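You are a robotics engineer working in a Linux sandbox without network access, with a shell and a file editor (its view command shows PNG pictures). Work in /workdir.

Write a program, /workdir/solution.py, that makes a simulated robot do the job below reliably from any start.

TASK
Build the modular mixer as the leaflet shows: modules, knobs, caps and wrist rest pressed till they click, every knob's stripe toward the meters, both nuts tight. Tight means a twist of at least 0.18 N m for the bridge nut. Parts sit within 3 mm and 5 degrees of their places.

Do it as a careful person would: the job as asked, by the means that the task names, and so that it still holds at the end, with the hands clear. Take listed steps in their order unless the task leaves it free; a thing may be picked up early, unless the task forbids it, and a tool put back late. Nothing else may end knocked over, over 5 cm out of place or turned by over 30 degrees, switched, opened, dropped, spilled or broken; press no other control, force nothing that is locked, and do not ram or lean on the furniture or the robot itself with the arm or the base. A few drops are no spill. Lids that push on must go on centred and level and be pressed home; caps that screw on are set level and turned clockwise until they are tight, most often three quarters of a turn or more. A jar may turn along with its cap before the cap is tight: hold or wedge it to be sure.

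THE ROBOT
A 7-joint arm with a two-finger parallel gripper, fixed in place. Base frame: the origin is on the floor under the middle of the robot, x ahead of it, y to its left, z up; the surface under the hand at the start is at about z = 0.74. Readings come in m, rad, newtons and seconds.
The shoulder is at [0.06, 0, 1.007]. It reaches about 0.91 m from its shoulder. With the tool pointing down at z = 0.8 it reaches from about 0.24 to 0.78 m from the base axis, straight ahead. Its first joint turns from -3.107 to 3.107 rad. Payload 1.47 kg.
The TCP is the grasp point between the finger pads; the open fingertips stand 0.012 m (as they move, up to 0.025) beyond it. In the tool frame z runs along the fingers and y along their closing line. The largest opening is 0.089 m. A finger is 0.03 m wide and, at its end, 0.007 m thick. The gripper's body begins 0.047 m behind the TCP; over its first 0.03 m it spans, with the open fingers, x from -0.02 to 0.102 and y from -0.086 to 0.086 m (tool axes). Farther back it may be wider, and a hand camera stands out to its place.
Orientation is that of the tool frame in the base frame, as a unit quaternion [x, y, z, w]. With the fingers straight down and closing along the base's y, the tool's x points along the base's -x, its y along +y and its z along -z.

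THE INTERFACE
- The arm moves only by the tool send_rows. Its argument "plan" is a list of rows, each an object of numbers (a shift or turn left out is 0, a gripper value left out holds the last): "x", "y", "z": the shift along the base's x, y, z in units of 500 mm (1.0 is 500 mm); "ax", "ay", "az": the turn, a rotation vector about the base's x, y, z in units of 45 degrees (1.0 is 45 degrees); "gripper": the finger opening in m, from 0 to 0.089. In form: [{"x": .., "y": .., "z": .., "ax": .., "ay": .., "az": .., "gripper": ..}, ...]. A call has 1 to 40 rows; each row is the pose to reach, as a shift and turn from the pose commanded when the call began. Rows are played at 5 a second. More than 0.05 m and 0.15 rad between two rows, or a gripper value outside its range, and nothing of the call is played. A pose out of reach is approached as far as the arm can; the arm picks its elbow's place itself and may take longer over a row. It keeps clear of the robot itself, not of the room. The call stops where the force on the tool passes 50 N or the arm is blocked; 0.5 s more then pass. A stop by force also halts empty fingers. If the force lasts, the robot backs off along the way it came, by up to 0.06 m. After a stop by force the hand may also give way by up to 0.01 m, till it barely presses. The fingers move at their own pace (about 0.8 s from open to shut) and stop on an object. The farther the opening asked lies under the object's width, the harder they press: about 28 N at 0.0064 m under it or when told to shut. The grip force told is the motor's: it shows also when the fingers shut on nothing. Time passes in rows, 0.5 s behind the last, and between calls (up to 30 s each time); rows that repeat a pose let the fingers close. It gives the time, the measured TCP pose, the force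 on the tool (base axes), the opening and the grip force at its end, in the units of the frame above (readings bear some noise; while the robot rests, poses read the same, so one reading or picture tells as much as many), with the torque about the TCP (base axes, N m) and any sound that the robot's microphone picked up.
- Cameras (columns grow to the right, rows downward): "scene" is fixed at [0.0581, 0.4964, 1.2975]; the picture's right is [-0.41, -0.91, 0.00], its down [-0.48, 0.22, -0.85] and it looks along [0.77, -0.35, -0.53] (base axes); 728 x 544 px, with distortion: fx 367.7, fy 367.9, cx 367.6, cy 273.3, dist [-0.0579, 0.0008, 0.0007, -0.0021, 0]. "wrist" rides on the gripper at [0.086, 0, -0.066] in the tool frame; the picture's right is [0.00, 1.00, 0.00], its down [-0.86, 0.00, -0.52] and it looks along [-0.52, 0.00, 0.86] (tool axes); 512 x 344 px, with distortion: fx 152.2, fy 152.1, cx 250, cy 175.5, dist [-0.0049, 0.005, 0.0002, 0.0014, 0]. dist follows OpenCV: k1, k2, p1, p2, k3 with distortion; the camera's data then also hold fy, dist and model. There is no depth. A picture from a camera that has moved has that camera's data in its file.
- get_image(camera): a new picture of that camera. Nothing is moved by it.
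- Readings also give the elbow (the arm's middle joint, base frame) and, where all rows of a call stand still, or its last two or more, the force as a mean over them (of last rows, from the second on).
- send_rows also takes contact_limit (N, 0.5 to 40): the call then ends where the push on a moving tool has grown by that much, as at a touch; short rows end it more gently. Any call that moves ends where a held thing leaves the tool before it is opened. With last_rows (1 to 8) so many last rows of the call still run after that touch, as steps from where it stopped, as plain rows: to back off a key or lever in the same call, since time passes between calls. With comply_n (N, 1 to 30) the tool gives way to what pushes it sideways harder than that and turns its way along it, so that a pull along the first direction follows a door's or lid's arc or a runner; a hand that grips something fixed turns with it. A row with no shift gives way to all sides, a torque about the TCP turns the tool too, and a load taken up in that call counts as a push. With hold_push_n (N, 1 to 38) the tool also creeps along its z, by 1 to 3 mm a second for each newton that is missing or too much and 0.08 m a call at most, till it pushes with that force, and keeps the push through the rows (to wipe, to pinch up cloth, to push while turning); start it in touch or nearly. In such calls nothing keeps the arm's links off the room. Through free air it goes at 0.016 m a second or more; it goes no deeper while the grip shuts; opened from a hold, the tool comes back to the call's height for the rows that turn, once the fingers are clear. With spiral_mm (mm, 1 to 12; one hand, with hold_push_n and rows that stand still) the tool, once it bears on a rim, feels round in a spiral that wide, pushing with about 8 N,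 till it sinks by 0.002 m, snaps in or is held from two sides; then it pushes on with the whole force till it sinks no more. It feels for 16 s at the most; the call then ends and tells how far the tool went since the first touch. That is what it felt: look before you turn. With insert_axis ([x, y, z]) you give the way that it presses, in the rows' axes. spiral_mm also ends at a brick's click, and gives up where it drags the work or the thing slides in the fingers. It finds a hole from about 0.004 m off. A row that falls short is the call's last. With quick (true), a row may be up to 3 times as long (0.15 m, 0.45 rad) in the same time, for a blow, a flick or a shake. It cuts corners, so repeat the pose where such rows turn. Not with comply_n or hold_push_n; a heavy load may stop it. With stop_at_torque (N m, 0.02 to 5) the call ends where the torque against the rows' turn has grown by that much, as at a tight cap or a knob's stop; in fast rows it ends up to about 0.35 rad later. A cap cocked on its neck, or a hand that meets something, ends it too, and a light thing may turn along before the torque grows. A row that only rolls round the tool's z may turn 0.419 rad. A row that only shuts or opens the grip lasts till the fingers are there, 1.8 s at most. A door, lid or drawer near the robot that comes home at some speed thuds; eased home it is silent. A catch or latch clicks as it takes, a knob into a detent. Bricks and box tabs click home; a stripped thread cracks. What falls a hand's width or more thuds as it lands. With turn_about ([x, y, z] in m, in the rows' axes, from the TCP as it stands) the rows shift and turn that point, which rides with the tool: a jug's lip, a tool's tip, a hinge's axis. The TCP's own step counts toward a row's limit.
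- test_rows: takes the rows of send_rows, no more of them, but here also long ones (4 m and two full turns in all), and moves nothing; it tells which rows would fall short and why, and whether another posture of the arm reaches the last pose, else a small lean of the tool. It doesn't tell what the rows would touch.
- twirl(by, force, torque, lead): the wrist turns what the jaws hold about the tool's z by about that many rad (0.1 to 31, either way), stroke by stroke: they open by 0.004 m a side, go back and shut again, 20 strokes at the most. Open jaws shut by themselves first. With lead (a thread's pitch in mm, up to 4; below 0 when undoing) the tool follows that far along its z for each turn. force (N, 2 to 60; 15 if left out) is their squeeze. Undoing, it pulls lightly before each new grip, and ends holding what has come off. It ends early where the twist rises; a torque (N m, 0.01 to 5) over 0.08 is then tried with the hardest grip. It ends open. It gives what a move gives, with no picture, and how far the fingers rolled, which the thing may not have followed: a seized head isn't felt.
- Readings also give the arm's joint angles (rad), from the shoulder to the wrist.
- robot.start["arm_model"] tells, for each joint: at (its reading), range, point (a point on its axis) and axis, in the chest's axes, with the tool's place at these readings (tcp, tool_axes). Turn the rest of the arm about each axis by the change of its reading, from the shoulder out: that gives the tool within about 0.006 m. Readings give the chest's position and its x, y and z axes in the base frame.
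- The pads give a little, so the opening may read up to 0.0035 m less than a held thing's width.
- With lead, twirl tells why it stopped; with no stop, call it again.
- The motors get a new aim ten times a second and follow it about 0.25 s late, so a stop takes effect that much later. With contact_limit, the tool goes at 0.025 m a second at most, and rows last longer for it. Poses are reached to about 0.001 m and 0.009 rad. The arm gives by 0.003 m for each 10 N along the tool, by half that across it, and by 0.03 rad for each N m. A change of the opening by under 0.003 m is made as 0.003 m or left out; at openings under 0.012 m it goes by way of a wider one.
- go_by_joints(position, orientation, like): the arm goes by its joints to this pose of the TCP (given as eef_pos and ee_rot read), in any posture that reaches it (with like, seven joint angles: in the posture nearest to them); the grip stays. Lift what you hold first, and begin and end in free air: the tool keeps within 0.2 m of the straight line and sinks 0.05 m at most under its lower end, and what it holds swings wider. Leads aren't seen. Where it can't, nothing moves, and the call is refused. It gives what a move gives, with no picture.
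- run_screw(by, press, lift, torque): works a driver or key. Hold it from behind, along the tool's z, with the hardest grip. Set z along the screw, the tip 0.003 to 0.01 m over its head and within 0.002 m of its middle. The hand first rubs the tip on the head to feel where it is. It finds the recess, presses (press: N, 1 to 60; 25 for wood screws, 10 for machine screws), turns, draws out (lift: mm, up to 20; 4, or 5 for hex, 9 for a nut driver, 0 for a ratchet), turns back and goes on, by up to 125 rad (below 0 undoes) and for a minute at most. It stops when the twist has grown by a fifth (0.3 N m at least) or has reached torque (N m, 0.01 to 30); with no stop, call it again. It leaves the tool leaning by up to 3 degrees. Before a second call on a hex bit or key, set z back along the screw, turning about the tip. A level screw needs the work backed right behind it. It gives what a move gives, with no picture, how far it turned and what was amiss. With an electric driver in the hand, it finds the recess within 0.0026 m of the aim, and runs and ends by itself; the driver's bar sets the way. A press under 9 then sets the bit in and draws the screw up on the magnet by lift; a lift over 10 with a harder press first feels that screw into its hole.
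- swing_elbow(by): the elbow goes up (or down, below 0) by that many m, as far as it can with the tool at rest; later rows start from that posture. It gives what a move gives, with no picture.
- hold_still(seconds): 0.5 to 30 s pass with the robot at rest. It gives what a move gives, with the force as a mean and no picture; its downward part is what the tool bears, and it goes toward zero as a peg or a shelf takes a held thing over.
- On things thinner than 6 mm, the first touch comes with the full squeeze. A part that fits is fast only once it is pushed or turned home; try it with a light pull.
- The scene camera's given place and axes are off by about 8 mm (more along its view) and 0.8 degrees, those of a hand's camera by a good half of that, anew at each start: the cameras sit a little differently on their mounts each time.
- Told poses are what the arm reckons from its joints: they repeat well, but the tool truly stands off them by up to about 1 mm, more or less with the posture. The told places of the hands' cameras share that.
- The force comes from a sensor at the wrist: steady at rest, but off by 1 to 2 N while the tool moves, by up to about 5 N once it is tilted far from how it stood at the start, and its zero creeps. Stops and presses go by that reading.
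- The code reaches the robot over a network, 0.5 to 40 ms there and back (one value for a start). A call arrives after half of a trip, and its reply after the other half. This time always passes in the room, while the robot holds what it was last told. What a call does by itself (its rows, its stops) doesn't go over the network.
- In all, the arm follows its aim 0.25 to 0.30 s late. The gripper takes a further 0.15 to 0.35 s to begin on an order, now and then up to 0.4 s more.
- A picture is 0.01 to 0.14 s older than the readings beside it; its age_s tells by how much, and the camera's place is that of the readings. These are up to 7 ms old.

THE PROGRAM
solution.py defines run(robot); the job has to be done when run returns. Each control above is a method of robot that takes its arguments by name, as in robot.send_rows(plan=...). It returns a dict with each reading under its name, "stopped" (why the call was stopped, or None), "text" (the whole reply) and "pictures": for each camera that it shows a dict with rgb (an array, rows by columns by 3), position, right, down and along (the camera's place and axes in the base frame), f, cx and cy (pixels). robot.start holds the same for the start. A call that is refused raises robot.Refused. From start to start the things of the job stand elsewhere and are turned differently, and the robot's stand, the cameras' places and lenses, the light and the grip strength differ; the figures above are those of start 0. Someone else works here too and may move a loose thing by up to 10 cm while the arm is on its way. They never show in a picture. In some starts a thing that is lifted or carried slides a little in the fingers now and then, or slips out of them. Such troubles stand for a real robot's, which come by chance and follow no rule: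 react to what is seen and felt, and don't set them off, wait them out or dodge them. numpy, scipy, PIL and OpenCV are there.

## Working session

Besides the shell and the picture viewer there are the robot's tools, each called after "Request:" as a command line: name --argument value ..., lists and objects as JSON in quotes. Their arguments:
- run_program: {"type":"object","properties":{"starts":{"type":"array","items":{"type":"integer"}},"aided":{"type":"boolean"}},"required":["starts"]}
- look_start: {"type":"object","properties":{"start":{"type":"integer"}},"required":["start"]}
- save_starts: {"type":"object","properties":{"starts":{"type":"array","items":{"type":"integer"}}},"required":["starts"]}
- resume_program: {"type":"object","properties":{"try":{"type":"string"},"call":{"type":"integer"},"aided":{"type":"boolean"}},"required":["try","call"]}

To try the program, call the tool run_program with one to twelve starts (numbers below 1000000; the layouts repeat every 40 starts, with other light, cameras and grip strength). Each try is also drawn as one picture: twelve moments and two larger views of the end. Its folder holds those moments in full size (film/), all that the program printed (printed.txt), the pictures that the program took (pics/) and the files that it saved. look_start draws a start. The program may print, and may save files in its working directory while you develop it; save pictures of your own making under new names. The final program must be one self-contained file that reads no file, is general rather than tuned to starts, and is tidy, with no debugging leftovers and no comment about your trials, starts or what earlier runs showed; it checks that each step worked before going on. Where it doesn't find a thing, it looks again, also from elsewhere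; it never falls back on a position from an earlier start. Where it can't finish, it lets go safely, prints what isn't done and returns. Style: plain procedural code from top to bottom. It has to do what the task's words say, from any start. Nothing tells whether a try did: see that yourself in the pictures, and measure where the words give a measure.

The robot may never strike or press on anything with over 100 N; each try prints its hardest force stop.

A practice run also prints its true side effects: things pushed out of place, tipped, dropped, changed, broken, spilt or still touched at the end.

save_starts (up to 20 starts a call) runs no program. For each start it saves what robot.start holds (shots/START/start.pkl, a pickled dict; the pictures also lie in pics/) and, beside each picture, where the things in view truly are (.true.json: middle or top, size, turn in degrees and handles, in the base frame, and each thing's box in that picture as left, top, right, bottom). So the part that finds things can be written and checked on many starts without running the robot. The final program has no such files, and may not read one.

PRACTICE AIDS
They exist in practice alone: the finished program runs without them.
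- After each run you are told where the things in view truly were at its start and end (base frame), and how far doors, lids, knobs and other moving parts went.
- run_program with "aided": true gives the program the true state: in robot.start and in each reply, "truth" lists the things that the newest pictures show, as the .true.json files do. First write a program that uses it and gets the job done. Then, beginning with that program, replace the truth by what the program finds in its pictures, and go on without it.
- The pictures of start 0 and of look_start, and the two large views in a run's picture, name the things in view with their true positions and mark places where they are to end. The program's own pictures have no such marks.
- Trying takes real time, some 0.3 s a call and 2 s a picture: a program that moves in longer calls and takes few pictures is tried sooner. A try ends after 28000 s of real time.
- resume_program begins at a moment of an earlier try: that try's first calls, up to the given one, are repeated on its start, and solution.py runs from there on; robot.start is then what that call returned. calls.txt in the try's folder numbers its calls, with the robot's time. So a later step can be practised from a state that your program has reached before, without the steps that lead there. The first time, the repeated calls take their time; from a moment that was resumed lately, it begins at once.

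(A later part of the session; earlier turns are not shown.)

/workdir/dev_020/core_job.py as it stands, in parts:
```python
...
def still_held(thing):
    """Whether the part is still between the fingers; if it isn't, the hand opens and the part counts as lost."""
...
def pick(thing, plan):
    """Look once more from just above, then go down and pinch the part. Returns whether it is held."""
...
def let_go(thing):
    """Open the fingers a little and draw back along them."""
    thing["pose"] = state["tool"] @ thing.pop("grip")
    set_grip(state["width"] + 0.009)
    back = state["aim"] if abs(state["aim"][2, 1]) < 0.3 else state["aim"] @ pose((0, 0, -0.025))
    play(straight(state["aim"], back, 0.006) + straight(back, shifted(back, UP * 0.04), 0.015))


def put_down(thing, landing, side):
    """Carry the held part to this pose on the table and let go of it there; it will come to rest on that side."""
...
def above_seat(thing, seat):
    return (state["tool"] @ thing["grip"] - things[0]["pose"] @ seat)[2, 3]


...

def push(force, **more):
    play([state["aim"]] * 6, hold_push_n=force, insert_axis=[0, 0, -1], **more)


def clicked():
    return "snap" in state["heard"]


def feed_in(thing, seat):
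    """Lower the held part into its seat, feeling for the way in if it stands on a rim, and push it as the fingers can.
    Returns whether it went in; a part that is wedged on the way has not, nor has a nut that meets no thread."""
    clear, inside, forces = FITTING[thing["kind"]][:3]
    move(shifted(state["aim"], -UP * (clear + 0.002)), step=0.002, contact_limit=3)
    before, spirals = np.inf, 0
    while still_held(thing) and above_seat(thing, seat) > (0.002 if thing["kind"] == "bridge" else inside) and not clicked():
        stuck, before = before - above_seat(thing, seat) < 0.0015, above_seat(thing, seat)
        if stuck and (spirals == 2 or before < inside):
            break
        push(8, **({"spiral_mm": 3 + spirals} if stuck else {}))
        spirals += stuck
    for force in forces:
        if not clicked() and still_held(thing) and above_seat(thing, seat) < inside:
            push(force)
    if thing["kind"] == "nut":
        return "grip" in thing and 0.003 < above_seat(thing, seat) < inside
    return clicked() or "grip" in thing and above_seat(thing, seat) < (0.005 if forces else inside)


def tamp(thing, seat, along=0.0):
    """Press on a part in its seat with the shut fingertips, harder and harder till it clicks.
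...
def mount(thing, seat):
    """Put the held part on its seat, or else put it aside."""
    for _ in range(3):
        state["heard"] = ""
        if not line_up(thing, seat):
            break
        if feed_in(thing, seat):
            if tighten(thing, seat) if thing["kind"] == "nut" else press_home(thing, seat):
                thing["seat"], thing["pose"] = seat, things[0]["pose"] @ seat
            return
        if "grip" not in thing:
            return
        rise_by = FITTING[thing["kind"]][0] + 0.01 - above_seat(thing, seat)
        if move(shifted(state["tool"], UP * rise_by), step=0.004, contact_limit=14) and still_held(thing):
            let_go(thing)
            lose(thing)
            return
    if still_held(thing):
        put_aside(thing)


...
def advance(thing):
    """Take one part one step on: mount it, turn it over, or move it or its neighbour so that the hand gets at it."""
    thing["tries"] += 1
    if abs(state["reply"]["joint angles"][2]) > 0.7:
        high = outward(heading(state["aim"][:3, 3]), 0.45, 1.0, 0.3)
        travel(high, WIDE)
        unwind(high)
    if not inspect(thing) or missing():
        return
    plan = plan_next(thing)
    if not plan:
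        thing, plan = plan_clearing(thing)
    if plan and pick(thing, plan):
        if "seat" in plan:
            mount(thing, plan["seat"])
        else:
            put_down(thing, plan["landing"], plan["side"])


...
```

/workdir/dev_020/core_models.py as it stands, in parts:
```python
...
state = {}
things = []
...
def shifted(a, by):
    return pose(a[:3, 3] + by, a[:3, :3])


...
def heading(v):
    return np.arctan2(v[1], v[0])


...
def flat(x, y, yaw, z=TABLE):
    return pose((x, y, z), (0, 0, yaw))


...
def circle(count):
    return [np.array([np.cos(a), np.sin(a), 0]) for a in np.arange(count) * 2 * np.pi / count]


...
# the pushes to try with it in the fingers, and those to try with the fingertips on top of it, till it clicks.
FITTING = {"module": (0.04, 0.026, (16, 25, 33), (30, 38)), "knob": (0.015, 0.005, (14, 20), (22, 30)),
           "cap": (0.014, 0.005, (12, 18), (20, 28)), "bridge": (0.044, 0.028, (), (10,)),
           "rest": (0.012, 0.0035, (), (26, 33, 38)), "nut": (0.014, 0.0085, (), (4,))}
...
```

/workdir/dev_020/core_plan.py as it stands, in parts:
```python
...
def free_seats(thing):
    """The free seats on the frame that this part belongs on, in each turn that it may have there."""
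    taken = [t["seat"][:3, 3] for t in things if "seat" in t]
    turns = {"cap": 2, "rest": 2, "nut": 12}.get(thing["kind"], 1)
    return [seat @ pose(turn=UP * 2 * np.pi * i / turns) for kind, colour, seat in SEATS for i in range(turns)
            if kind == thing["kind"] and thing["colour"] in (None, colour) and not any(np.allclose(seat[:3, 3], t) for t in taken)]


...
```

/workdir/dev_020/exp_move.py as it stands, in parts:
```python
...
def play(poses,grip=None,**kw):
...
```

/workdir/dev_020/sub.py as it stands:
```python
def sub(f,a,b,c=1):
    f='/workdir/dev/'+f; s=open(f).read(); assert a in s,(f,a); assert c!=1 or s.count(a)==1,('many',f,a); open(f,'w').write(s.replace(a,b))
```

```bash
cd /workdir; cat > solution.py <<'E'
import numpy as np
def run(robot):
    def show(t,r): print(t, np.round(np.array(r['eef_pos'])*1e3,1), r['wrist_force'], r['width'], [l for l in r['text'].split('\n') if 'heard' in l], r['stopped'])
    show('s',robot.start)
    p=np.zeros(2)
    for a in np.arange(8)*np.pi/4+np.pi:
        q=0.0012*np.array([np.cos(a),np.sin(a)]); d=(q-p)/0.5; p=q
        r=robot.send_rows(plan=[dict(x=d[0],y=d[1])]*3,hold_push_n=14,insert_axis=[0,0,-1]); show('%.0f'%np.degrees(a),r)
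E
```

```text
(no output)
```

Request:
resume_program --try "020_start176" --call 174

```text
start 176: the program ran to its end; ended at 386 s after 8 calls; force stops 0; side effects: mk microphone tone is still touched; picture: runs/021_start176/film.png
truly, at the start (base frame, m): mixer frame middle [0.534, 0.036, 0.783], turned 92.0 degrees; meter bridge middle [0.727, -0.313, 0.755], turned -178.0 degrees; microphone module middle [0.577, 0.334, 0.768], turned -83.0 degrees; guitar module middle [0.312, 0.026, 0.761], turned 6.0 degrees; line module middle [0.553, 0.474, 0.761], turned 73.0 degrees; master module middle [0.484, 0.222, 0.768], turned -85.0 degrees; push-on knob middle [0.328, -0.193, 0.749], turned 34.0 degrees; push-on knob middle [0.423, -0.321, 0.749], turned -82.0 degrees; push-on knob middle [0.449, -0.138, 0.749], turned -69.0 degrees; push-on knob middle [0.476, -0.335, 0.749], turned 45.0 degrees; push-on knob middle [0.377, 0.028, 0.749], turned -128.0 degrees; push-on knob middle [0.607, -0.124, 0.749], turned 18.0 degrees; push-on knob middle [0.372, -0.421, 0.749], turned -49.0 degrees; push-on knob middle [0.324, -0.129, 0.749], turned 81.0 degrees; fader cap middle [0.524, -0.176, 0.748], turned -73.0 degrees; fader cap middle [0.431, -0.447, 0.748], turned -68.0 degrees
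truly, at the end (base frame, m): mixer frame middle [0.534, 0.036, 0.783], turned 92.0 degrees; meter bridge middle [0.727, -0.313, 0.755], turned -178.0 degrees; microphone module middle [0.539, -0.03, 0.776], turned 92.0 degrees; guitar module middle [0.537, 0.014, 0.776], turned 92.0 degrees; line module middle [0.535, 0.058, 0.776], turned 92.0 degrees; master module middle [0.534, 0.102, 0.776], turned 92.0 degrees; push-on knob middle [0.328, -0.193, 0.749], turned 34.0 degrees; push-on knob middle [0.423, -0.321, 0.749], turned -82.0 degrees; push-on knob middle [0.449, -0.138, 0.749], turned -69.0 degrees; push-on knob middle [0.476, -0.335, 0.749], turned 45.0 degrees; push-on knob middle [0.512, -0.031, 0.795], turned 93.0 degrees; push-on knob middle [0.607, -0.124, 0.749], turned 18.0 degrees; push-on knob middle [0.372, -0.421, 0.749], turned -49.0 degrees; push-on knob middle [0.324, -0.129, 0.749], turned 81.0 degrees; fader cap middle [0.524, -0.176, 0.748], turned -73.0 degrees; fader cap middle [0.431, -0.447, 0.748], turned -68.0 degrees
s [513.  -30.3 815.3] [-8.0, 0.9, 19.8] 0.018 [] None
180 [512.8 -30.3 815.4] [-3.0, 0.7, 12.4] 0.018 [] None
225 [512.8 -30.3 815.4] [-3.5, 0.9, 14.3] 0.018 [] None
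270 [512.9 -30.4 815.4] [-4.2, 1.6, 13.0] 0.018 [] None
315 [513.  -30.3 815.4] [-5.4, 0.7, 14.0] 0.018 [] None
360 [513.  -30.3 815.4] [-5.4, 0.8, 13.8] 0.018 [] None
405 [513.  -30.2 815.4] [-6.3, 0.0, 14.4] 0.018 [] None
450 [512.9 -30.1 815.4] [-5.0, -1.1, 13.5] 0.018 [] None
495 [512.9 -30.1 815.4] [-3.4, -0.2, 12.8] 0.018 [] None
```

```bash
cd /workdir; cat > solution.py <<'E'
import numpy as np
def run(robot):
    def show(t,r): print(t, np.round(np.array(r['eef_pos'])*1e3,1), r['wrist_force'], r['width'], [l for l in r['text'].split('\n') if 'heard' in l], r['stopped'])
    show('s',robot.start)
    r=robot.send_rows(plan=[dict(x=0,y=0)]*6,hold_push_n=3,insert_axis=[0,0,-1]); show('ease',r)
    p=np.zeros(2)
    for a in np.arange(8)*np.pi/4+np.pi/2:
        q=0.002*np.array([np.cos(a),np.sin(a)]); d=(q-p)/0.5; p=q
        r=robot.send_rows(plan=[dict(x=d[0],y=d[1])]*2,hold_push_n=3,insert_axis=[0,0,-1]); show('%.0f'%np.degrees(a),r)
E
```

```text
(no output)
```

Request:
resume_program --try "020_start176" --call 174

```text
start 176: the program ran to its end; ended at 386 s after 9 calls; force stops 0; side effects: mk microphone tone is still touched; picture: runs/022_start176/film.png
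truly, at the start (base frame, m): mixer frame middle [0.534, 0.036, 0.783], turned 92.0 degrees; meter bridge middle [0.727, -0.313, 0.755], turned -178.0 degrees; microphone module middle [0.577, 0.334, 0.768], turned -83.0 degrees; guitar module middle [0.312, 0.026, 0.761], turned 6.0 degrees; line module middle [0.553, 0.474, 0.761], turned 73.0 degrees; master module middle [0.484, 0.222, 0.768], turned -85.0 degrees; push-on knob middle [0.328, -0.193, 0.749], turned 34.0 degrees; push-on knob middle [0.423, -0.321, 0.749], turned -82.0 degrees; push-on knob middle [0.449, -0.138, 0.749], turned -69.0 degrees; push-on knob middle [0.476, -0.335, 0.749], turned 45.0 degrees; push-on knob middle [0.377, 0.028, 0.749], turned -128.0 degrees; push-on knob middle [0.607, -0.124, 0.749], turned 18.0 degrees; push-on knob middle [0.372, -0.421, 0.749], turned -49.0 degrees; push-on knob middle [0.324, -0.129, 0.749], turned 81.0 degrees; fader cap middle [0.524, -0.176, 0.748], turned -73.0 degrees; fader cap middle [0.431, -0.447, 0.748], turned -68.0 degrees
truly, at the end (base frame, m): mixer frame middle [0.534, 0.036, 0.783], turned 92.0 degrees; meter bridge middle [0.727, -0.313, 0.755], turned -178.0 degrees; microphone module middle [0.539, -0.03, 0.776], turned 92.0 degrees; guitar module middle [0.537, 0.014, 0.776], turned 92.0 degrees; line module middle [0.535, 0.058, 0.776], turned 92.0 degrees; master module middle [0.533, 0.102, 0.776], turned 92.0 degrees; push-on knob middle [0.328, -0.193, 0.749], turned 34.0 degrees; push-on knob middle [0.423, -0.321, 0.749], turned -82.0 degrees; push-on knob middle [0.449, -0.138, 0.749], turned -69.0 degrees; push-on knob middle [0.476, -0.335, 0.749], turned 45.0 degrees; push-on knob middle [0.511, -0.031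, 0.796], turned 93.0 degrees; push-on knob middle [0.607, -0.124, 0.749], turned 18.0 degrees; push-on knob middle [0.372, -0.421, 0.749], turned -49.0 degrees; push-on knob middle [0.324, -0.129, 0.749], turned 81.0 degrees; fader cap middle [0.524, -0.176, 0.748], turned -73.0 degrees; fader cap middle [0.431, -0.447, 0.748], turned -68.0 degrees
s [513.  -30.3 815.3] [-8.0, 0.9, 19.8] 0.018 [] None
ease [512.6 -30.2 815.7] [-0.1, 0.1, 2.7] 0.018 [] None
90 [512.5 -29.8 815.8] [0.7, -2.2, 2.8] 0.018 [] None
135 [512.1 -29.5 815.9] [3.0, -2.4, 1.5] 0.018 [] None
180 [512.1 -29.7 815.8] [2.4, -0.9, 3.5] 0.018 [] None
225 [512.1 -30.  815.9] [3.1, 1.8, 2.2] 0.018 [] None
270 [512.4 -30.3 815.9] [1.8, 2.4, 3.0] 0.018 [] None
315 [512.9 -30.3 815.9] [-1.6, 1.4, 4.8] 0.018 [] None
360 [512.9 -30.2 815.9] [-1.0, -0.4, 3.0] 0.018 [] None
405 [512.8 -29.8 816. ] [-0.8, -1.9, 2.6] 0.018 [] None
```

```bash
cd /workdir; cat > solution.py <<'E'
import numpy as np
def run(robot):
    def show(t,r):
        print(t, np.round(np.array(r['eef_pos'])*1e3,1), r['wrist_force'], r['width'], [l for l in r['text'].split('\n') if 'heard' in l], r['stopped'])
        return 'snap' in r['text']
    show('s',robot.start)
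    r=robot.send_rows(plan=[dict(z=0.004/0.5)]*2); show('up',r)
    r=robot.send_rows(plan=[dict(z=0.002/0.5)]*2); show('up',r)
    r=robot.send_rows(plan=[dict(x=-0.0015/0.5)]*2); show('side',r)
    for f in (8,14,20,26,32):
        r=robot.send_rows(plan=[dict(x=0)]*6,hold_push_n=f,insert_axis=[0,0,-1])
        if show(f,r): break
E
```

```text
(no output)
```

Request:
resume_program --try "020_start176" --call 174

```text
start 176: the program ran to its end; ended at 387 s after 7 calls; force stops 0; side effects: mk microphone tone is still touched; picture: runs/023_start176/film.png
truly, at the start (base frame, m): mixer frame middle [0.534, 0.036, 0.783], turned 92.0 degrees; meter bridge middle [0.727, -0.313, 0.755], turned -178.0 degrees; microphone module middle [0.577, 0.334, 0.768], turned -83.0 degrees; guitar module middle [0.312, 0.026, 0.761], turned 6.0 degrees; line module middle [0.553, 0.474, 0.761], turned 73.0 degrees; master module middle [0.484, 0.222, 0.768], turned -85.0 degrees; push-on knob middle [0.328, -0.193, 0.749], turned 34.0 degrees; push-on knob middle [0.423, -0.321, 0.749], turned -82.0 degrees; push-on knob middle [0.449, -0.138, 0.749], turned -69.0 degrees; push-on knob middle [0.476, -0.335, 0.749], turned 45.0 degrees; push-on knob middle [0.377, 0.028, 0.749], turned -128.0 degrees; push-on knob middle [0.607, -0.124, 0.749], turned 18.0 degrees; push-on knob middle [0.372, -0.421, 0.749], turned -49.0 degrees; push-on knob middle [0.324, -0.129, 0.749], turned 81.0 degrees; fader cap middle [0.524, -0.176, 0.748], turned -73.0 degrees; fader cap middle [0.431, -0.447, 0.748], turned -68.0 degrees
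truly, at the end (base frame, m): mixer frame middle [0.534, 0.036, 0.783], turned 92.0 degrees; meter bridge middle [0.727, -0.313, 0.755], turned -178.0 degrees; microphone module middle [0.539, -0.03, 0.776], turned 92.0 degrees; guitar module middle [0.537, 0.014, 0.776], turned 92.0 degrees; line module middle [0.535, 0.058, 0.776], turned 92.0 degrees; master module middle [0.534, 0.102, 0.776], turned 92.0 degrees; push-on knob middle [0.328, -0.193, 0.749], turned 34.0 degrees; push-on knob middle [0.423, -0.321, 0.749], turned -82.0 degrees; push-on knob middle [0.449, -0.138, 0.749], turned -69.0 degrees; push-on knob middle [0.476, -0.335, 0.749], turned 45.0 degrees; push-on knob middle [0.511, -0.031, 0.795], turned 93.0 degrees; push-on knob middle [0.607, -0.124, 0.749], turned 18.0 degrees; push-on knob middle [0.372, -0.421, 0.749], turned -49.0 degrees; push-on knob middle [0.324, -0.129, 0.749], turned 81.0 degrees; fader cap middle [0.524, -0.176, 0.748], turned -73.0 degrees; fader cap middle [0.431, -0.447, 0.748], turned -68.0 degrees
s [513.  -30.3 815.3] [-8.0, 0.9, 19.8] 0.018 [] None
up [512.9 -30.2 815.4] [-3.9, -0.3, 13.2] 0.018 [] None
up [512.9 -30.2 815.5] [-3.5, 0.5, 9.3] 0.018 [] None
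side [512.5 -30.2 815.5] [0.4, 0.1, 7.0] 0.018 [] None
8 [512.6 -30.3 815.5] [-0.8, 0.8, 7.7] 0.018 [] None
14 [512.7 -30.2 815.4] [-2.5, 0.4, 13.0] 0.018 [] None
20 [512.8 -30.2 815.3] [-5.6, 0.4, 19.6] 0.018 [] None
26 [512.7 -30.2 814.9] [-8.9, 0.5, 25.7] 0.018 ['heard: snap'] None
```

```bash
cd /workdir; cat > /tmp/e.py <<'E'
exec(open('/workdir/dev/sub.py').read())
J='/workdir/dev/core_job.py'; M='/workdir/dev/core_models.py'
sub(J,'''def push(force, **more):
    play([state["aim"]] * 6, hold_push_n=force, insert_axis=[0, 0, -1], **more)
''','''def push(force, aside=0.0, **more):
    play([shifted(state["aim"], aside)] * 6, hold_push_n=force, insert_axis=[0, 0, -1], **more)
''')
sub(J,'''            push(force)
    if thing["kind"] == "nut":
        return "grip" in thing''','''            push(force)
    for way in circle(4) if forces else ():
        if not clicked() and still_held(thing) and above_seat(thing, seat) < 0.003:
            push(3, flat(0, 0, heading(state["aim"][:3, 3]))[:3, :3] @ way * -0.002)
            push(forces[-1])
    if thing["kind"] == "nut":
        return "grip" in thing''')
sub(J,'''    """Lower the held part into its seat, feeling for the way in if it stands on a rim, and push it as the fingers can.
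    Returns whether it went in; a part that is wedged on the way has not, nor has a nut that meets no thread."""''',
'''    """Lower the held part into its seat, feeling for the way in if it stands on a rim, and push it as the fingers can.
    One that is down without a click may be off its middle: it is eased to each side and pushed again.
    Returns whether it went in; a part that is wedged on the way has not, nor has a nut that meets no thread."""''')
sub(J,'''    if plan and pick(thing, plan):
        if "seat" in plan:
            mount(thing, plan["seat"])
        else:
            put_down(thing, plan["landing"], plan["side"])
''','''    state["heard"] = ""
    if not plan or not pick(thing, plan):
        return
    under = [seat for seat in free_seats(thing) if np.abs(things[0]["pose"] @ seat - thing["pose"])[:3, 3].max() < 0.004]
    if under and clicked():
        let_go(thing)
        thing["seat"], thing["pose"] = under[0], things[0]["pose"] @ under[0]
    elif "seat" in plan:
        mount(thing, plan["seat"])
    else:
        put_down(thing, plan["landing"], plan["side"])
''')
sub(M,'"knob": (0.015, 0.005, (14, 20), (22, 30)),','"knob": (0.015, 0.005, (14, 20, 26), (22, 30)),')
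sub(M,'"cap": (0.014, 0.005, (12, 18), (20, 28))','"cap": (0.014, 0.005, (12, 18, 24), (20, 28))')
E
python3 /tmp/e.py; cat dev/core_parts.py dev/core_find.py
```

```text
# ---------------------------------------------------------------- finding the parts

# The long parts from above: height, length and width in mm, the sides that may then be down, how many places to try.
OUTLINES = (("module", 37, 189, 43, slice(0, 1), 10), ("module", 41, 158, 36, slice(1, 3), 12),
            ("bridge", 31, 207, 35, slice(4), 4), ("rest", 15, 206, 29, slice(4), 4))


def peaks(score, least, apart, count):
    """The highest cells of a map, each as its index and its place."""
    score, found = score.copy(), []
    while len(found) < count and score.max() > least:
        index = np.unravel_index(score.argmax(), GRID)
        found.append((index, CORNER + CELL * np.array(index)))
        score[around(found[-1][1], apart)] = least
    return found


def nearest(shots, point, count):
    shots = [s for s in shots if in_picture(s, project(s, point), 12)
             and not behind(hand_boxes(s["width"]), s["tool"], camera(s)[:3, 3], point[None], 0.003)[0]]
    return sorted(shots, key=lambda s: np.linalg.norm(camera(s)[:3, 3] - point))[:count]


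def outlines(shots, height, length, width, count, on_frame=False):
    """The places and headings at which a level rectangle (in mm) at this height matches the edges best."""
    tint, seen, _ = top_view(shots, height * MM, on_frame)
    window = ndimage.find_objects(np.uint8(seen & grown(state["top"], 0.04)))[0]
    tint, seen = tint[window], seen[window]
    gx, gy = (g * ~grown(~seen, 0.002)[..., None] for g in np.gradient(tint, axis=(0, 1)))
    c, s = (blur(g.sum(2), 0.9)[::2, ::2] for g in (gx * gx - gy * gy, 2 * gx * gy))
    odd = blur(np.minimum(oddness(tint), 1) * seen, 1)[::2, ::2]
    u, v = np.mgrid[-45:46, -45:46] * 2 * CELL / MM
    angles, scores = np.radians(np.arange(0, 180, 2.5)), []
    for angle in angles:
        along, across = np.abs(u * np.cos(angle) + v * np.sin(angle)), np.abs(v * np.cos(angle) - u * np.sin(angle))
        slope = c * np.cos(2 * angle) + s * np.sin(2 * angle)
        ends, sides = (1 - 0.035 / (np.sqrt(np.maximum(k * slope, 0)) + 0.035) for k in (1, -1))
        layers = [(sides, 1.0, np.maximum(1 - np.abs(across - width / 2) / 4, 0) * (along < length / 2)),
                  (ends, 0.5, np.maximum(1 - np.abs(along - length / 2) / 5, 0) * (across < width / 2)),
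                  (odd, 0.6, (along < length / 2) & (across < width / 2))]
        scores.append(sum(cv2.filter2D(np.float32(image), -1, np.float32(weight * band / band.sum()))
                          for image, weight, band in layers))
    score, angle = np.zeros(GRID), np.zeros(GRID)
    score[window][::2, ::2], angle[window][::2, ::2] = np.max(scores, 0), angles[np.argmax(scores, 0)]
    return [(*place, angle[index]) for index, place in peaks(score * ~grown(~state["top"], 0.016), 0.9, 0.014, count)]


def mark_score(thing, shots):
    """Above zero if the pictures show the part's dark marks where its pose puts them, below zero if they don't."""
    marks, scores = MODELS[thing["kind"]]["marks"], [0.0]
    for shot in shots if len(marks) else ():
        place = place_in(thing, shot)
        points, beside = apply(place, marks[:, :3]), marks[:, 3:6] @ place[:3, :3].T
        sight = camera(shot)[:3, 3] - points
        facing = np.sum(sight * (marks[:, 6:] @ place[:3, :3].T), 1) / np.linalg.norm(sight, axis=1)
        seen = (facing > 0.25) & visible(shot, points, thing)
        on, left, right = (sample(tint_of(shot), project(shot, points + s * beside)).mean(1) for s in (0, 1, -1))
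        scores += list(np.clip((np.minimum(left, right) - on) / 0.12 - 1, -1, 1)[seen])
    return np.sum(scores) / (len(scores) + 3)


def colour_at(thing, points, shots):
    """The usual tint at these points of a part, as redness, greenness and brightness."""
    tints = [np.zeros((0, 3))]
    for shot in shots:
        at = apply(place_in(thing, shot), points)
        tints.append(sample(tint_of(shot), project(shot, at))[visible(shot, at, thing)])
    tints = np.vstack(tints)
    return shades(np.median(tints, 0)) if len(tints) > 2 else None


def stripe_slant(knob, shots, turn):
    """What is left of the stripe's turn beyond this one, from a line through its middle on the knob's top."""
    across, along = np.arange(-3.25, 3.3, 0.25), np.arange(0.5, 7.6, 0.5)
    points = apply(pose(turn=UP * turn), np.array([[(x, y, 18) for x in across] for y in along]) * MM)
    rows, moment, inertia = np.c_[np.ones(len(along)), -along], 0.0, 1e-6
    for shot in shots:
        at = apply(place_in(knob, shot), points)
        light = sample(shot["rgb"], project(shot, at)).min(2)
        light = light - np.linspace(light[:, :2].mean(1), light[:, -2:].mean(1), len(across), axis=1)
        ridge = np.maximum(light - 0.4 * light.max(1, keepdims=True), 0) + 1e-9
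        offsets = ridge @ across / ridge.sum(1)
        weight = seen = (visible(shot, at[:, len(across) // 2], knob) & (light.max(1) > 10)) / 0.2 ** 2
        for _ in range(3):
            spread = np.linalg.inv(rows.T @ (rows * weight[:, None]) + np.diag([1, 1e-3]))
            step = spread @ rows.T @ (weight * offsets)
            weight = seen / (1 + ((offsets - rows @ step) / 0.2) ** 2)
        moment, inertia = moment + step[1] / spread[1, 1], inertia + 1 / spread[1, 1]
    return moment / inertia


def stripe(knob, shots):
    """The turn about a knob's axis that brings the model's stripe onto the one in the pictures; how plainly it shows."""
    radial = np.roll(circle(120), -30, 0)
    total, count = np.zeros(120), np.zeros(120)
    for shot in shots:
        place = place_in(knob, shot)
        eye = apply(inverse(place), camera(shot)[:3, 3])
        for radius, height in ((3.5, 18), (5, 18), (6.5, 18), (8.8, 14), (9, 11), (9.2, 8), (9.3, 5)):
            points = (radial * radius + UP * height) * MM
            facing = np.sum((eye - points) * (UP if height == 18 else radial), 1) / np.linalg.norm(eye - points, axis=1)
            seen = (facing > 0.25) & visible(shot, apply(place, points), knob)
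            light = np.log(np.maximum(sample(shot["rgb"], project(shot, apply(place, points))).min(1), 0) + 40)
            side = int(round(57 / radius))
            seen &= np.roll(seen, side) & np.roll(seen, -side)
            total += seen * (light - (np.roll(light, side) + np.roll(light, -side)) / 2)
            count += seen
    total = ndimage.gaussian_filter1d(total / np.sqrt(count + 1), 1.5, mode="wrap")
    best = int(total.argmax())
    near = np.arange(-4, 5)
    weight = np.maximum(total[(best + near) % 120] - 0.7 * total[best], 1e-9)
    turn = (best + near @ weight / weight.sum()) * np.pi / 60
    return wrap(turn + stripe_slant(knob, shots, turn)), total[best] / np.sqrt(count[best] + 1)


def believed(turn):
    """How much of a knob's newly measured turn to take: a small one is mostly noise."""
    return turn * (1 - 0.7 / (1 + (turn / 0.09) ** 4))


def fitted(kind, place, shots, span, turn):
    """A part of this kind fitted near this pose, with a merit that says how well the pictures bear it out."""
    trial = {"kind": kind, "pose": place, "merit": 0.0}
    shots = nearest(shots, middle(trial), 3)
    if shots:
        round_about_up = kind in ("knob", "nut") and abs(place[2, 2]) > 0.8
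        match = fit_lying(trial, shots, span, 0 if round_about_up else turn)
        if len(shots) > 1 and match > 0.25 and propped(trial):
            match, trial["pose"] = max((match, trial["pose"]), (fit_propped(trial, shots) - 0.04, trial["pose"]), key=lambda f: f[0])
        trial["merit"] = match + 0.15 * mark_score(trial, shots) + 0.15 * (kind == "module")
        if kind == "knob":
            angle, plain = stripe(trial, shots)
            trial["merit"] += 0.15 * np.clip(plain / 0.15 - 1, -1, 1) * (plain != 0)
            if upright(trial):
                trial["pose"] = trial["pose"] @ pose(turn=UP * angle)
    return trial


def merit(trial):
    return trial["merit"]


def best_face(kind, place, floor, shots, faces):
    """The best fit of a part near this pose, resting on any of these sides; a small part may be turned any way."""
    trials, (x, y, _) = [], apply(place, MODELS[kind]["middle"])
    for down in faces:
        yaws = np.arange(8 if abs(down[2]) < 0.9 else 4 if kind == "cap" else 1) * np.pi / 4
        for yaw in yaws if kind in SMALL else heading(place[:, 0]) + np.array([0, np.pi]):
            trials.append(fitted(kind, resting(kind, down, x, y, yaw, floor), shots, 0.005, 0.4 if kind in SMALL else 0.04))
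            trials[-1]["merit"] += 0.06 * upright(trials[-1])
    best = max(trials, key=merit)
    if kind == "nut" and upright(best):
        # A nut's hub shows only faintly, so one that lies upside down passes for upright unless the fits are far apart.
        return next((t for t in trials if t["pose"][2, 2] < -0.8 and t["merit"] > best["merit"] - 0.23), best)
    return best


def colour_masks(tint):
    redness, greenness, brightness = np.moveaxis(shades(tint), -1, 0)
    return {"red": (redness > 0.6) & (greenness < -0.18 * redness), "gold": (redness > 0.6) & (greenness > 0.03 * redness),
            "blue": redness < -0.2, "white": (np.abs(redness - 0.35) < 0.17) & (np.abs(greenness) < 0.08) & (brightness > -0.25)}


def spots(shots, height, on_frame):
    """For each colour, where a spot of it the size of a knob shows at this height."""
    tint, seen, _ = top_view(shots, height, on_frame)
    allowed, found = state["top"] & (state["tall"] < 0.025), {}
    inside, outside = np.float32(disc(0.008)), np.float32(disc(0.026) - np.pad(disc(0.018), 4))
    for colour, mask in colour_masks(tint).items():
        mask = np.float32(mask & seen)
        score = cv2.filter2D(mask, -1, inside / inside.sum()) - 1.5 * cv2.filter2D(mask, -1, outside / outside.sum())
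        found[colour] = [place for _, place in peaks(blur(score, 1.5) * allowed, 0.15, 0.017, 8)]
    return found


def heights(without=None):
    """How high things stand over each cell of the table, with a little to spare all round."""
    out = np.zeros(GRID, np.float32)
    for thing in known():
        if thing is not without and "grip" not in thing:
            shape, back = MODELS[thing["kind"]], inverse(thing["pose"])
            window = around(middle(thing), np.linalg.norm(shape["half"]) + 0.004)
            cells = cells_at(0.3, window)
            enter, leave = crossing(shape["boxes"], apply(back, cells.reshape(-1, 3)), -back[:3, 2], 0.0002)
            out[window] = np.maximum(out[window], np.where(enter < leave, 0.3 - enter, 0).max(0).reshape(cells.shape[:2]))
    return cv2.dilate(out, np.ones((3, 3)))


def rise(points, relief):
    """How far the points would have to rise to be above the relief."""
    return relief[cell_of(points)] + TABLE - points[:, 2]


def core_of(kind, place):
    """Points well inside a part."""
    shape = MODELS[kind]
    return apply(place, shape["middle"] + (shape["skin"] - shape["middle"]) * np.maximum(1 - 0.005 / shape["half"], 0.6))


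def settled(kind, place, relief):
    """The pose in which a part comes to rest when it is lowered onto the relief from this one."""
    for span in (0.24, 0.16, 0.06, 0.02):
        points, centre = apply(place, MODELS[kind]["skin"]), apply(place, MODELS[kind]["middle"])
        tilts = np.array(list(product(np.linspace(-span, span, 9), np.linspace(-span, span, 9), [0])))
        lifts = np.max(rise(points, relief) - tilts @ np.cross(points - centre, UP).T, 1)
        best = np.argmin(lifts + 0.002 * np.linalg.norm(tilts, axis=1))
        place = pose(centre + UP * lifts[best], tilts[best]) @ shifted(place, -centre)
    return place


def adopt(trials, least):
    """Take the best fits for the missing parts, where no other part is; places that have misled before count less."""
    for trial in trials:
        doubts = sum(kind == trial["kind"] and np.linalg.norm(middle(trial) - at) < 0.015 for kind, at in state["misled"])
        trial["worth"] = trial["merit"] - 0.08 * doubts
    for trial in sorted(trials, key=lambda t: -t["worth"]):
        wanted = [t for t in missing(trial["kind"]) if trial.get("colour") in (None, t["colour"])]
        if wanted and trial["worth"] > least and np.mean(rise(core_of(trial["kind"], trial["pose"]), heights()) > 0.002) < 0.25:
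            wanted[0]["pose"] = trial["pose"]


def colour_fits(trial, shots):
    """Whether a long part has the colour of its kind: the wrist rest is brown, the bridge dark at its ends."""
    shape = MODELS[trial["kind"]]
    ends = np.outer([-98, -94, -80, -75, 75, 80, 94, 98], (MM, 0, 0)) + shape["middle"] - underside(trial["pose"]) * shape["half"]
    colour = None if trial["kind"] == "module" else colour_at(trial, ends, nearest(shots, middle(trial), 3))
    if colour is None:
        return True
    return 0.38 < colour[0] < 1.2 and colour[1] < 0.1 if trial["kind"] == "rest" else colour[0] < 0.45 and colour[2] < -0.4


def long_trials(shots, lift):
    """Fits of the missing long parts where their outlines show: on the table, or about so many mm above it."""
    relief, trials = heights(), []
    for kind, height, length, width, faces, count in OUTLINES:
        for x, y, yaw in outlines(shots, height + lift, length, width, count + lift // 5, lift > 0) if missing(kind) else ():
            places = [resting(kind, down, x, y, yaw + end, TABLE + lift * MM) for down in RESTS_ON[kind][faces] for end in (0, np.pi)]
            if lift:
                lowered = [(place, settled(kind, place, relief)) for place in places]
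                places = [low for place, low in lowered if abs(apply(low - place, MODELS[kind]["middle"])[2]) < 0.016]
            trials += sorted((fitted(kind, place, shots, 0.013, 0.04) for place in places), key=merit)[-1:]
    return [t for t in trials if t["merit"] > 0.55 and colour_fits(t, shots)]


def bay_trials(shots):
    """Fits of a missing module that has dropped part of the way into a free bay."""
    free = [seat for kind, name, seat in SEATS[:4] if all(t["colour"] != name for t in base())] if missing("module") else []
    return [fitted("module", things[0]["pose"] @ shifted(seat, UP * up) @ pose(turn=(tilt, 0, 0)), shots, 0.006, 0.02)
            for seat in free for up, tilt in ((0.008, 0), (0.024, 0), (0.016, 0.17), (0.016, -0.17))]


def find_long(shots, fallen=False):
    """Look for the missing long parts; one that has fallen may lie on the frame or on other parts."""
    adopt(long_trials(shots, 0), 0.75 if fallen else 0.7)
    propped = sum((long_trials(shots, lift) for lift in (8, 24, 42, 60)), bay_trials(shots)) if fallen else []
    for least in (0.61, 0.55):
        adopt(long_trials(shots, 0) + propped, least)


def find_small(shots, floor, all_faces):
    """Look for the missing small parts on what stands about so high: the table, the frame's deck or the bridge."""
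    wanted = {t["colour"]: t["kind"] for t in missing() if t["kind"] in SMALL}
    found, trials = spots(shots, floor + 0.013, floor > 0) if wanted else {}, []
    relief = heights()
    for colour, kind in wanted.items():
        for place in found[colour]:
            if -0.01 < relief[cell_of(place)] - floor < 0.028:
                faces = RESTS_ON[kind] if all_faces else SIDES[:1]
                trials.append(dict(best_face(kind, flat(*place, 0), TABLE + floor, shots, faces), colour=colour))
    adopt(trials, 0.55 if all_faces else 0.48)


def find(shots):
    """Look for all missing parts in these pictures."""
    fallen = any("last seen" in t for t in missing())
    find_long(shots, fallen)
    for floor, all_faces in [(0, False), (0, True)] + [(DECK, True), (DECK + 0.03, True)] * fallen:
        find_small(shots, floor, all_faces)


def strange_places(shots):
    """Where the table shows something that no known part explains, the largest first."""
    tint, seen, least = top_view(shots, 0.005)
    odd = opened(seen & (least > 1.2) & ~grown(~state["top"], 0.01) & (state["tall"] == 0) & (heights() == 0), 0.006)
    return [np.r_[place, TABLE] for _, place in peaks(blur(odd, 12), 0.03, 0.07, 6)]


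def gone(thing, shot):
    """Whether the picture shows bare table where a loose part should be."""
    shape = MODELS[thing["kind"]]
    steps = np.linspace(-0.8, 0.8, 13)[:, None] * np.eye(3)[shape["half"].argmax()] * shape["half"]
    points = apply(thing["pose"], shape["middle"] + steps * (0.4 if thing["kind"] in SMALL else 1))
    points[:, 2] += 0.5 * np.min(shape["half"])
    eye = camera(shot)[:3, 3]
    seen = visible(shot, points, None, thing) & (eye[2] - points[:, 2] > 0.6 * np.linalg.norm(eye - points, axis=1))
    bare = oddness(sample(tint_of(shot), project(shot, points))) < 0.55
    return np.sum(bare & seen) > (11 if thing["kind"] in SMALL else 1)


def module_name(module, shots, names):
    """Which of these names the colour of an upright module's plate stands for."""
    plate = np.array([(x, y, 37) for x in (-15, 15) for y in (-88, -20, 10, 20, 45, 55, 75, 85)]) * MM
    colour = colour_at(module, plate, shots)
    return None if colour is None else min(names, key=lambda name: np.linalg.norm((colour - PLATES[name]) * (1, 2, 1)))


# ---------------------------------------------------------------- views from above

CELL = 0.002
CORNER = np.array([-0.2, -1.0])
GRID = (650, 1000)


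def cell_of(points):
    index = np.clip(np.rint((points[..., :2] - CORNER) / CELL).astype(int), 0, np.array(GRID) - 1)
    return index[..., 0], index[..., 1]


def cells_at(height, window=np.s_[:, :]):
    x, y = np.meshgrid(*[CORNER[i] + CELL * np.arange(GRID[i])[window[i]] for i in (0, 1)], indexing="ij")
    return np.stack([x, y, np.full(x.shape, TABLE + height)], -1)


def blur(image, sigma):
    return cv2.GaussianBlur(np.float32(image), (0, 0), sigma)


def oddness(tint, shade=0.3):
    """How far a tint is from the table's own; over 1 means that something else is there."""
    level = tint.mean(-1)
    return np.sqrt(np.sum((tint - level[..., None]) ** 2, -1) / 0.085 ** 2 + (level / shade) ** 2)


def table_colour(shots, where):
    """The colour that is both common and bright in these cells, as its logarithm."""
    points = cells_at(0)[::8, ::8][where[::8, ::8]]
    colours = np.vstack([sample(s["rgb"], project(s, points[visible(s, points)])) for s in shots])
    colours = np.log(np.maximum(colours, 0) + 8)[::len(colours) // 1500 + 1]
    return colours[np.argmax(np.sum(oddness(colours[:, None] - colours, 0.5) < 0.7, 1) * np.exp(2 * colours.mean(1)))]


def radii():
    return np.linalg.norm(cells_at(0)[..., :2], axis=2)


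def patches_of(shot):
    """The picture's logarithm at a quarter of its size; its smooth patches of about the table's colour, by number;
    and which of them shows at every fourth cell."""
    small = cv2.resize(np.log(blur(shot["rgb"], 0.6) + 8), None, fx=0.25, fy=0.25, interpolation=cv2.INTER_AREA)
    patches = ndimage.label(cv2.morphologyEx(small, cv2.MORPH_GRADIENT, np.ones((3, 3))).max(2) < 0.13)[0]
    seeds = np.bincount(patches.ravel(), (oddness(small - state["table"], 0.33) < 1).ravel())
    patches *= (seeds > 0.1 * np.bincount(patches.ravel()) + 2)[patches]
    cells, eye = cells_at(0, np.s_[::4, ::4]), camera(shot)[:3, 3]
    pixels = project(shot, cells)
    seen = in_picture(shot, pixels) & (eye[2] - TABLE > 0.35 * np.linalg.norm(cells - eye, axis=2))
    seen[seen] = ~behind(hand_boxes(shot["width"]), shot["tool"], eye, cells[seen], 0.003)
    pixels = np.int32((pixels + 0.5) / 4) * seen[..., None]
    return small, patches, patches[pixels[..., 1], pixels[..., 0]] * seen


def table_outline(shots):
    """The cells of the table: all round the patches that are bright and plain, as those of the floor are not."""
    bare = False
    for shot in shots:
        small, patches, cells = patches_of(shot)
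        level, cores = small.mean(2) - state["table"].mean(), patches * ndimage.binary_erosion(patches, np.ones((3, 3)))
        rough = np.abs(level - cv2.blur(level, (3, 3)))
        plain = [n for n in np.unique(cores)[1:] if np.sum(cores == n) > 15
                 and np.percentile(level[cores == n], 80) - 40 * np.percentile(rough[cores == n], 75) > -0.57]
        bare = bare | np.isin(cells, plain)
    hull = cv2.convexHull(np.int32(np.argwhere(ndimage.binary_opening(bare, np.ones((2, 2))))[:, ::-1] * 4))
    return cv2.fillConvexPoly(np.zeros(GRID, np.uint8), hull, 1) > 0


def tint_of(shot):
    """The picture as the logarithm of its colours over the table's colour in the same light."""
    if "tint" not in shot:
        small, patches, cells = patches_of(shot)
        on, off = (np.bincount(cells[where[::4, ::4]], minlength=patches.max() + 1) for where in (state["top"], ~state["top"]))
        smooth, field = (patches > 0) & (on >= 0.1 * off)[patches], state["table"]
        for shade in (0.5, 0.4, 0.3, 0.3, 0.3, 0.3):
            bare = ((oddness(small - field, shade) < 1) & smooth)[..., None]
            sums = np.concatenate([small * bare, bare], 2)
            sums = blur(sums, 2.5) + 0.05 * blur(sums, 10) + 1e-4 * np.r_[state["table"], 1]
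            field = sums[..., :3] / sums[..., 3:]
        shot["tint"] = np.float32(np.log(blur(shot["rgb"], 0.6) + 8) - cv2.resize(field, shot["rgb"].shape[1::-1]))
    return shot["tint"]


def unexplained(shot, parts):
    """Which pixels show neither the hand nor one of these parts."""
    rows, columns = shot["rgb"].shape[:2]
    pixels = np.stack(np.meshgrid(np.arange(0.5, columns, 2), np.arange(0.5, rows, 2)), -1)
    rays = cv2.undistortPoints(pixels.reshape(-1, 1, 2), shot["k"], shot["dist"])[:, 0]
    eye, far = camera(shot)[:3, 3], apply(camera(shot), np.c_[rays, np.ones(len(rays))])
    hidden = behind(hand_boxes(shot["width"]), shot["tool"], eye, far, 0.003)
    for thing in parts:
        hidden |= behind(MODELS[thing["kind"]]["boxes"], place_in(thing, shot), eye, far, 0.002)
    return cv2.resize(np.float32(~hidden).reshape(pixels.shape[:2]), (columns, rows))


def around(point, radius):
    low, high = cell_of(point[:2] - radius), cell_of(point[:2] + radius)
    return np.s_[low[0]:high[0] + 1, low[1]:high[1] + 1]


def top_view(shots, height, on_frame=False):
    """The tint from straight above at this height, without the known parts; where it is seen; its least oddness.
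    A view of what lies on the frame keeps the frame and its long parts in."""
    parts = [t for t in known() if not on_frame or all(t is not b for b in base())]
    total, least = np.zeros(GRID + (4,), np.float32), np.full(GRID, np.inf, np.float32)
    for shot in shots:
        eye = camera(shot)[:3, 3]
        window = around(eye, 1.9 * (eye[2] - TABLE))
        cells = cells_at(height, window)
        pixels = project(shot, cells)
        steep = (eye[2] - TABLE - height) / np.linalg.norm(cells - eye, axis=2)
        seen = in_picture(shot, pixels) & (sample(unexplained(shot, parts), pixels) > 0.9) & (steep > 0.45)
        tint = sample(tint_of(shot), pixels)
        total[window] += np.dstack([tint, np.ones(seen.shape)]) * (seen * steep ** 12)[..., None]
        least[window] = np.minimum(least[window], np.where(seen, oddness(tint), np.inf))
    return total[..., :3] / np.maximum(total[..., 3:], 1e-12), total[..., 3] > 0, least


def disc(radius):
    return cv2.getStructuringElement(cv2.MORPH_ELLIPSE, (2 * int(round(radius / CELL)) + 1,) * 2)


def opened(mask, radius):
    return cv2.morphologyEx(np.uint8(mask), cv2.MORPH_OPEN, disc(radius)) > 0


def grown(mask, radius):
    return cv2.dilate(np.uint8(mask), disc(radius)) > 0


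def map_table(shots):
    """The table's outline, and where tall things that aren't parts stand on it."""
    state["top"] = table_outline(shots)
    tint, seen, least = top_view(shots, 0)
    coloured = (oddness(tint, np.inf) > 2) & (tint.max(2) > -0.8) & (radii() > 0.6)
    tall = opened(seen & (least > 1) & (state["top"] | coloured), 0.03)
    state["tall"] = np.float32(grown(tall, 0.012)) * 0.3
    white = np.all(np.abs(shades(blur(tint, 3)) - (0.35, 0, 0)) < (0.3, 0.15, 0.9), 2)
    paper = ndimage.label(opened(tall & white, 0.02))[0]
    if paper.any():
        leaflet = paper == np.bincount(paper[paper > 0]).argmax()
        rim = cv2.boxPoints(cv2.minAreaRect(np.int32(np.argwhere(leaflet)))) * CELL + CORNER
        back = max((side / np.linalg.norm(side) for side in np.roll(rim, 1, 0) - rim), key=lambda way: way @ rim.mean(0))
        slope = np.maximum(1.9 * (cells_at(0)[..., :2] @ back - np.min(rim @ back) + 0.008), 0)
        state["tall"] = np.float32(np.where(grown(leaflet, 0.08), np.minimum(state["tall"], slope), state["tall"]))


def shades(tint):
    """A tint as redness, greenness and brightness."""
    return tint @ np.array([[1, -0.5, 1 / 3], [0, 1, 1 / 3], [-1, -0.5, 1 / 3]], np.float32)Traceback (most recent call last):
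  File "/tmp/e.py", line 3, in <module>
    sub(J,'''def push(force, **more):
    ~~~^^^^^^^^^^^^^^^^^^^^^^^^^^^^^^
        play([state["aim"]] * 6, hold_push_n=force, insert_axis=[0, 0, -1], **more)
        ^^^^^^^^^^^^^^^^^^^^^^^^^^^^^^^^^^^^^^^^^^^^^^^^^^^^^^^^^^^^^^^^^^^^^^^^^^^
    ''','''def push(force, aside=0.0, **more):
    ^^^^^^^^^^^^^^^^^^^^^^^^^^^^^^^^^^^^^^^^^^
        play([shifted(state["aim"], aside)] * 6, hold_push_n=force, insert_axis=[0, 0, -1], **more)
        ^^^^^^^^^^^^^^^^^^^^^^^^^^^^^^^^^^^^^^^^^^^^^^^^^^^^^^^^^^^^^^^^^^^^^^^^^^^^^^^^^^^^^^^^^^^
    ''')
    ^^^^
  File "<string>", line 2, in sub
FileNotFoundError: [Errno 2] No such file or directory: '/workdir/dev//workdir/dev/core_job.py'
```

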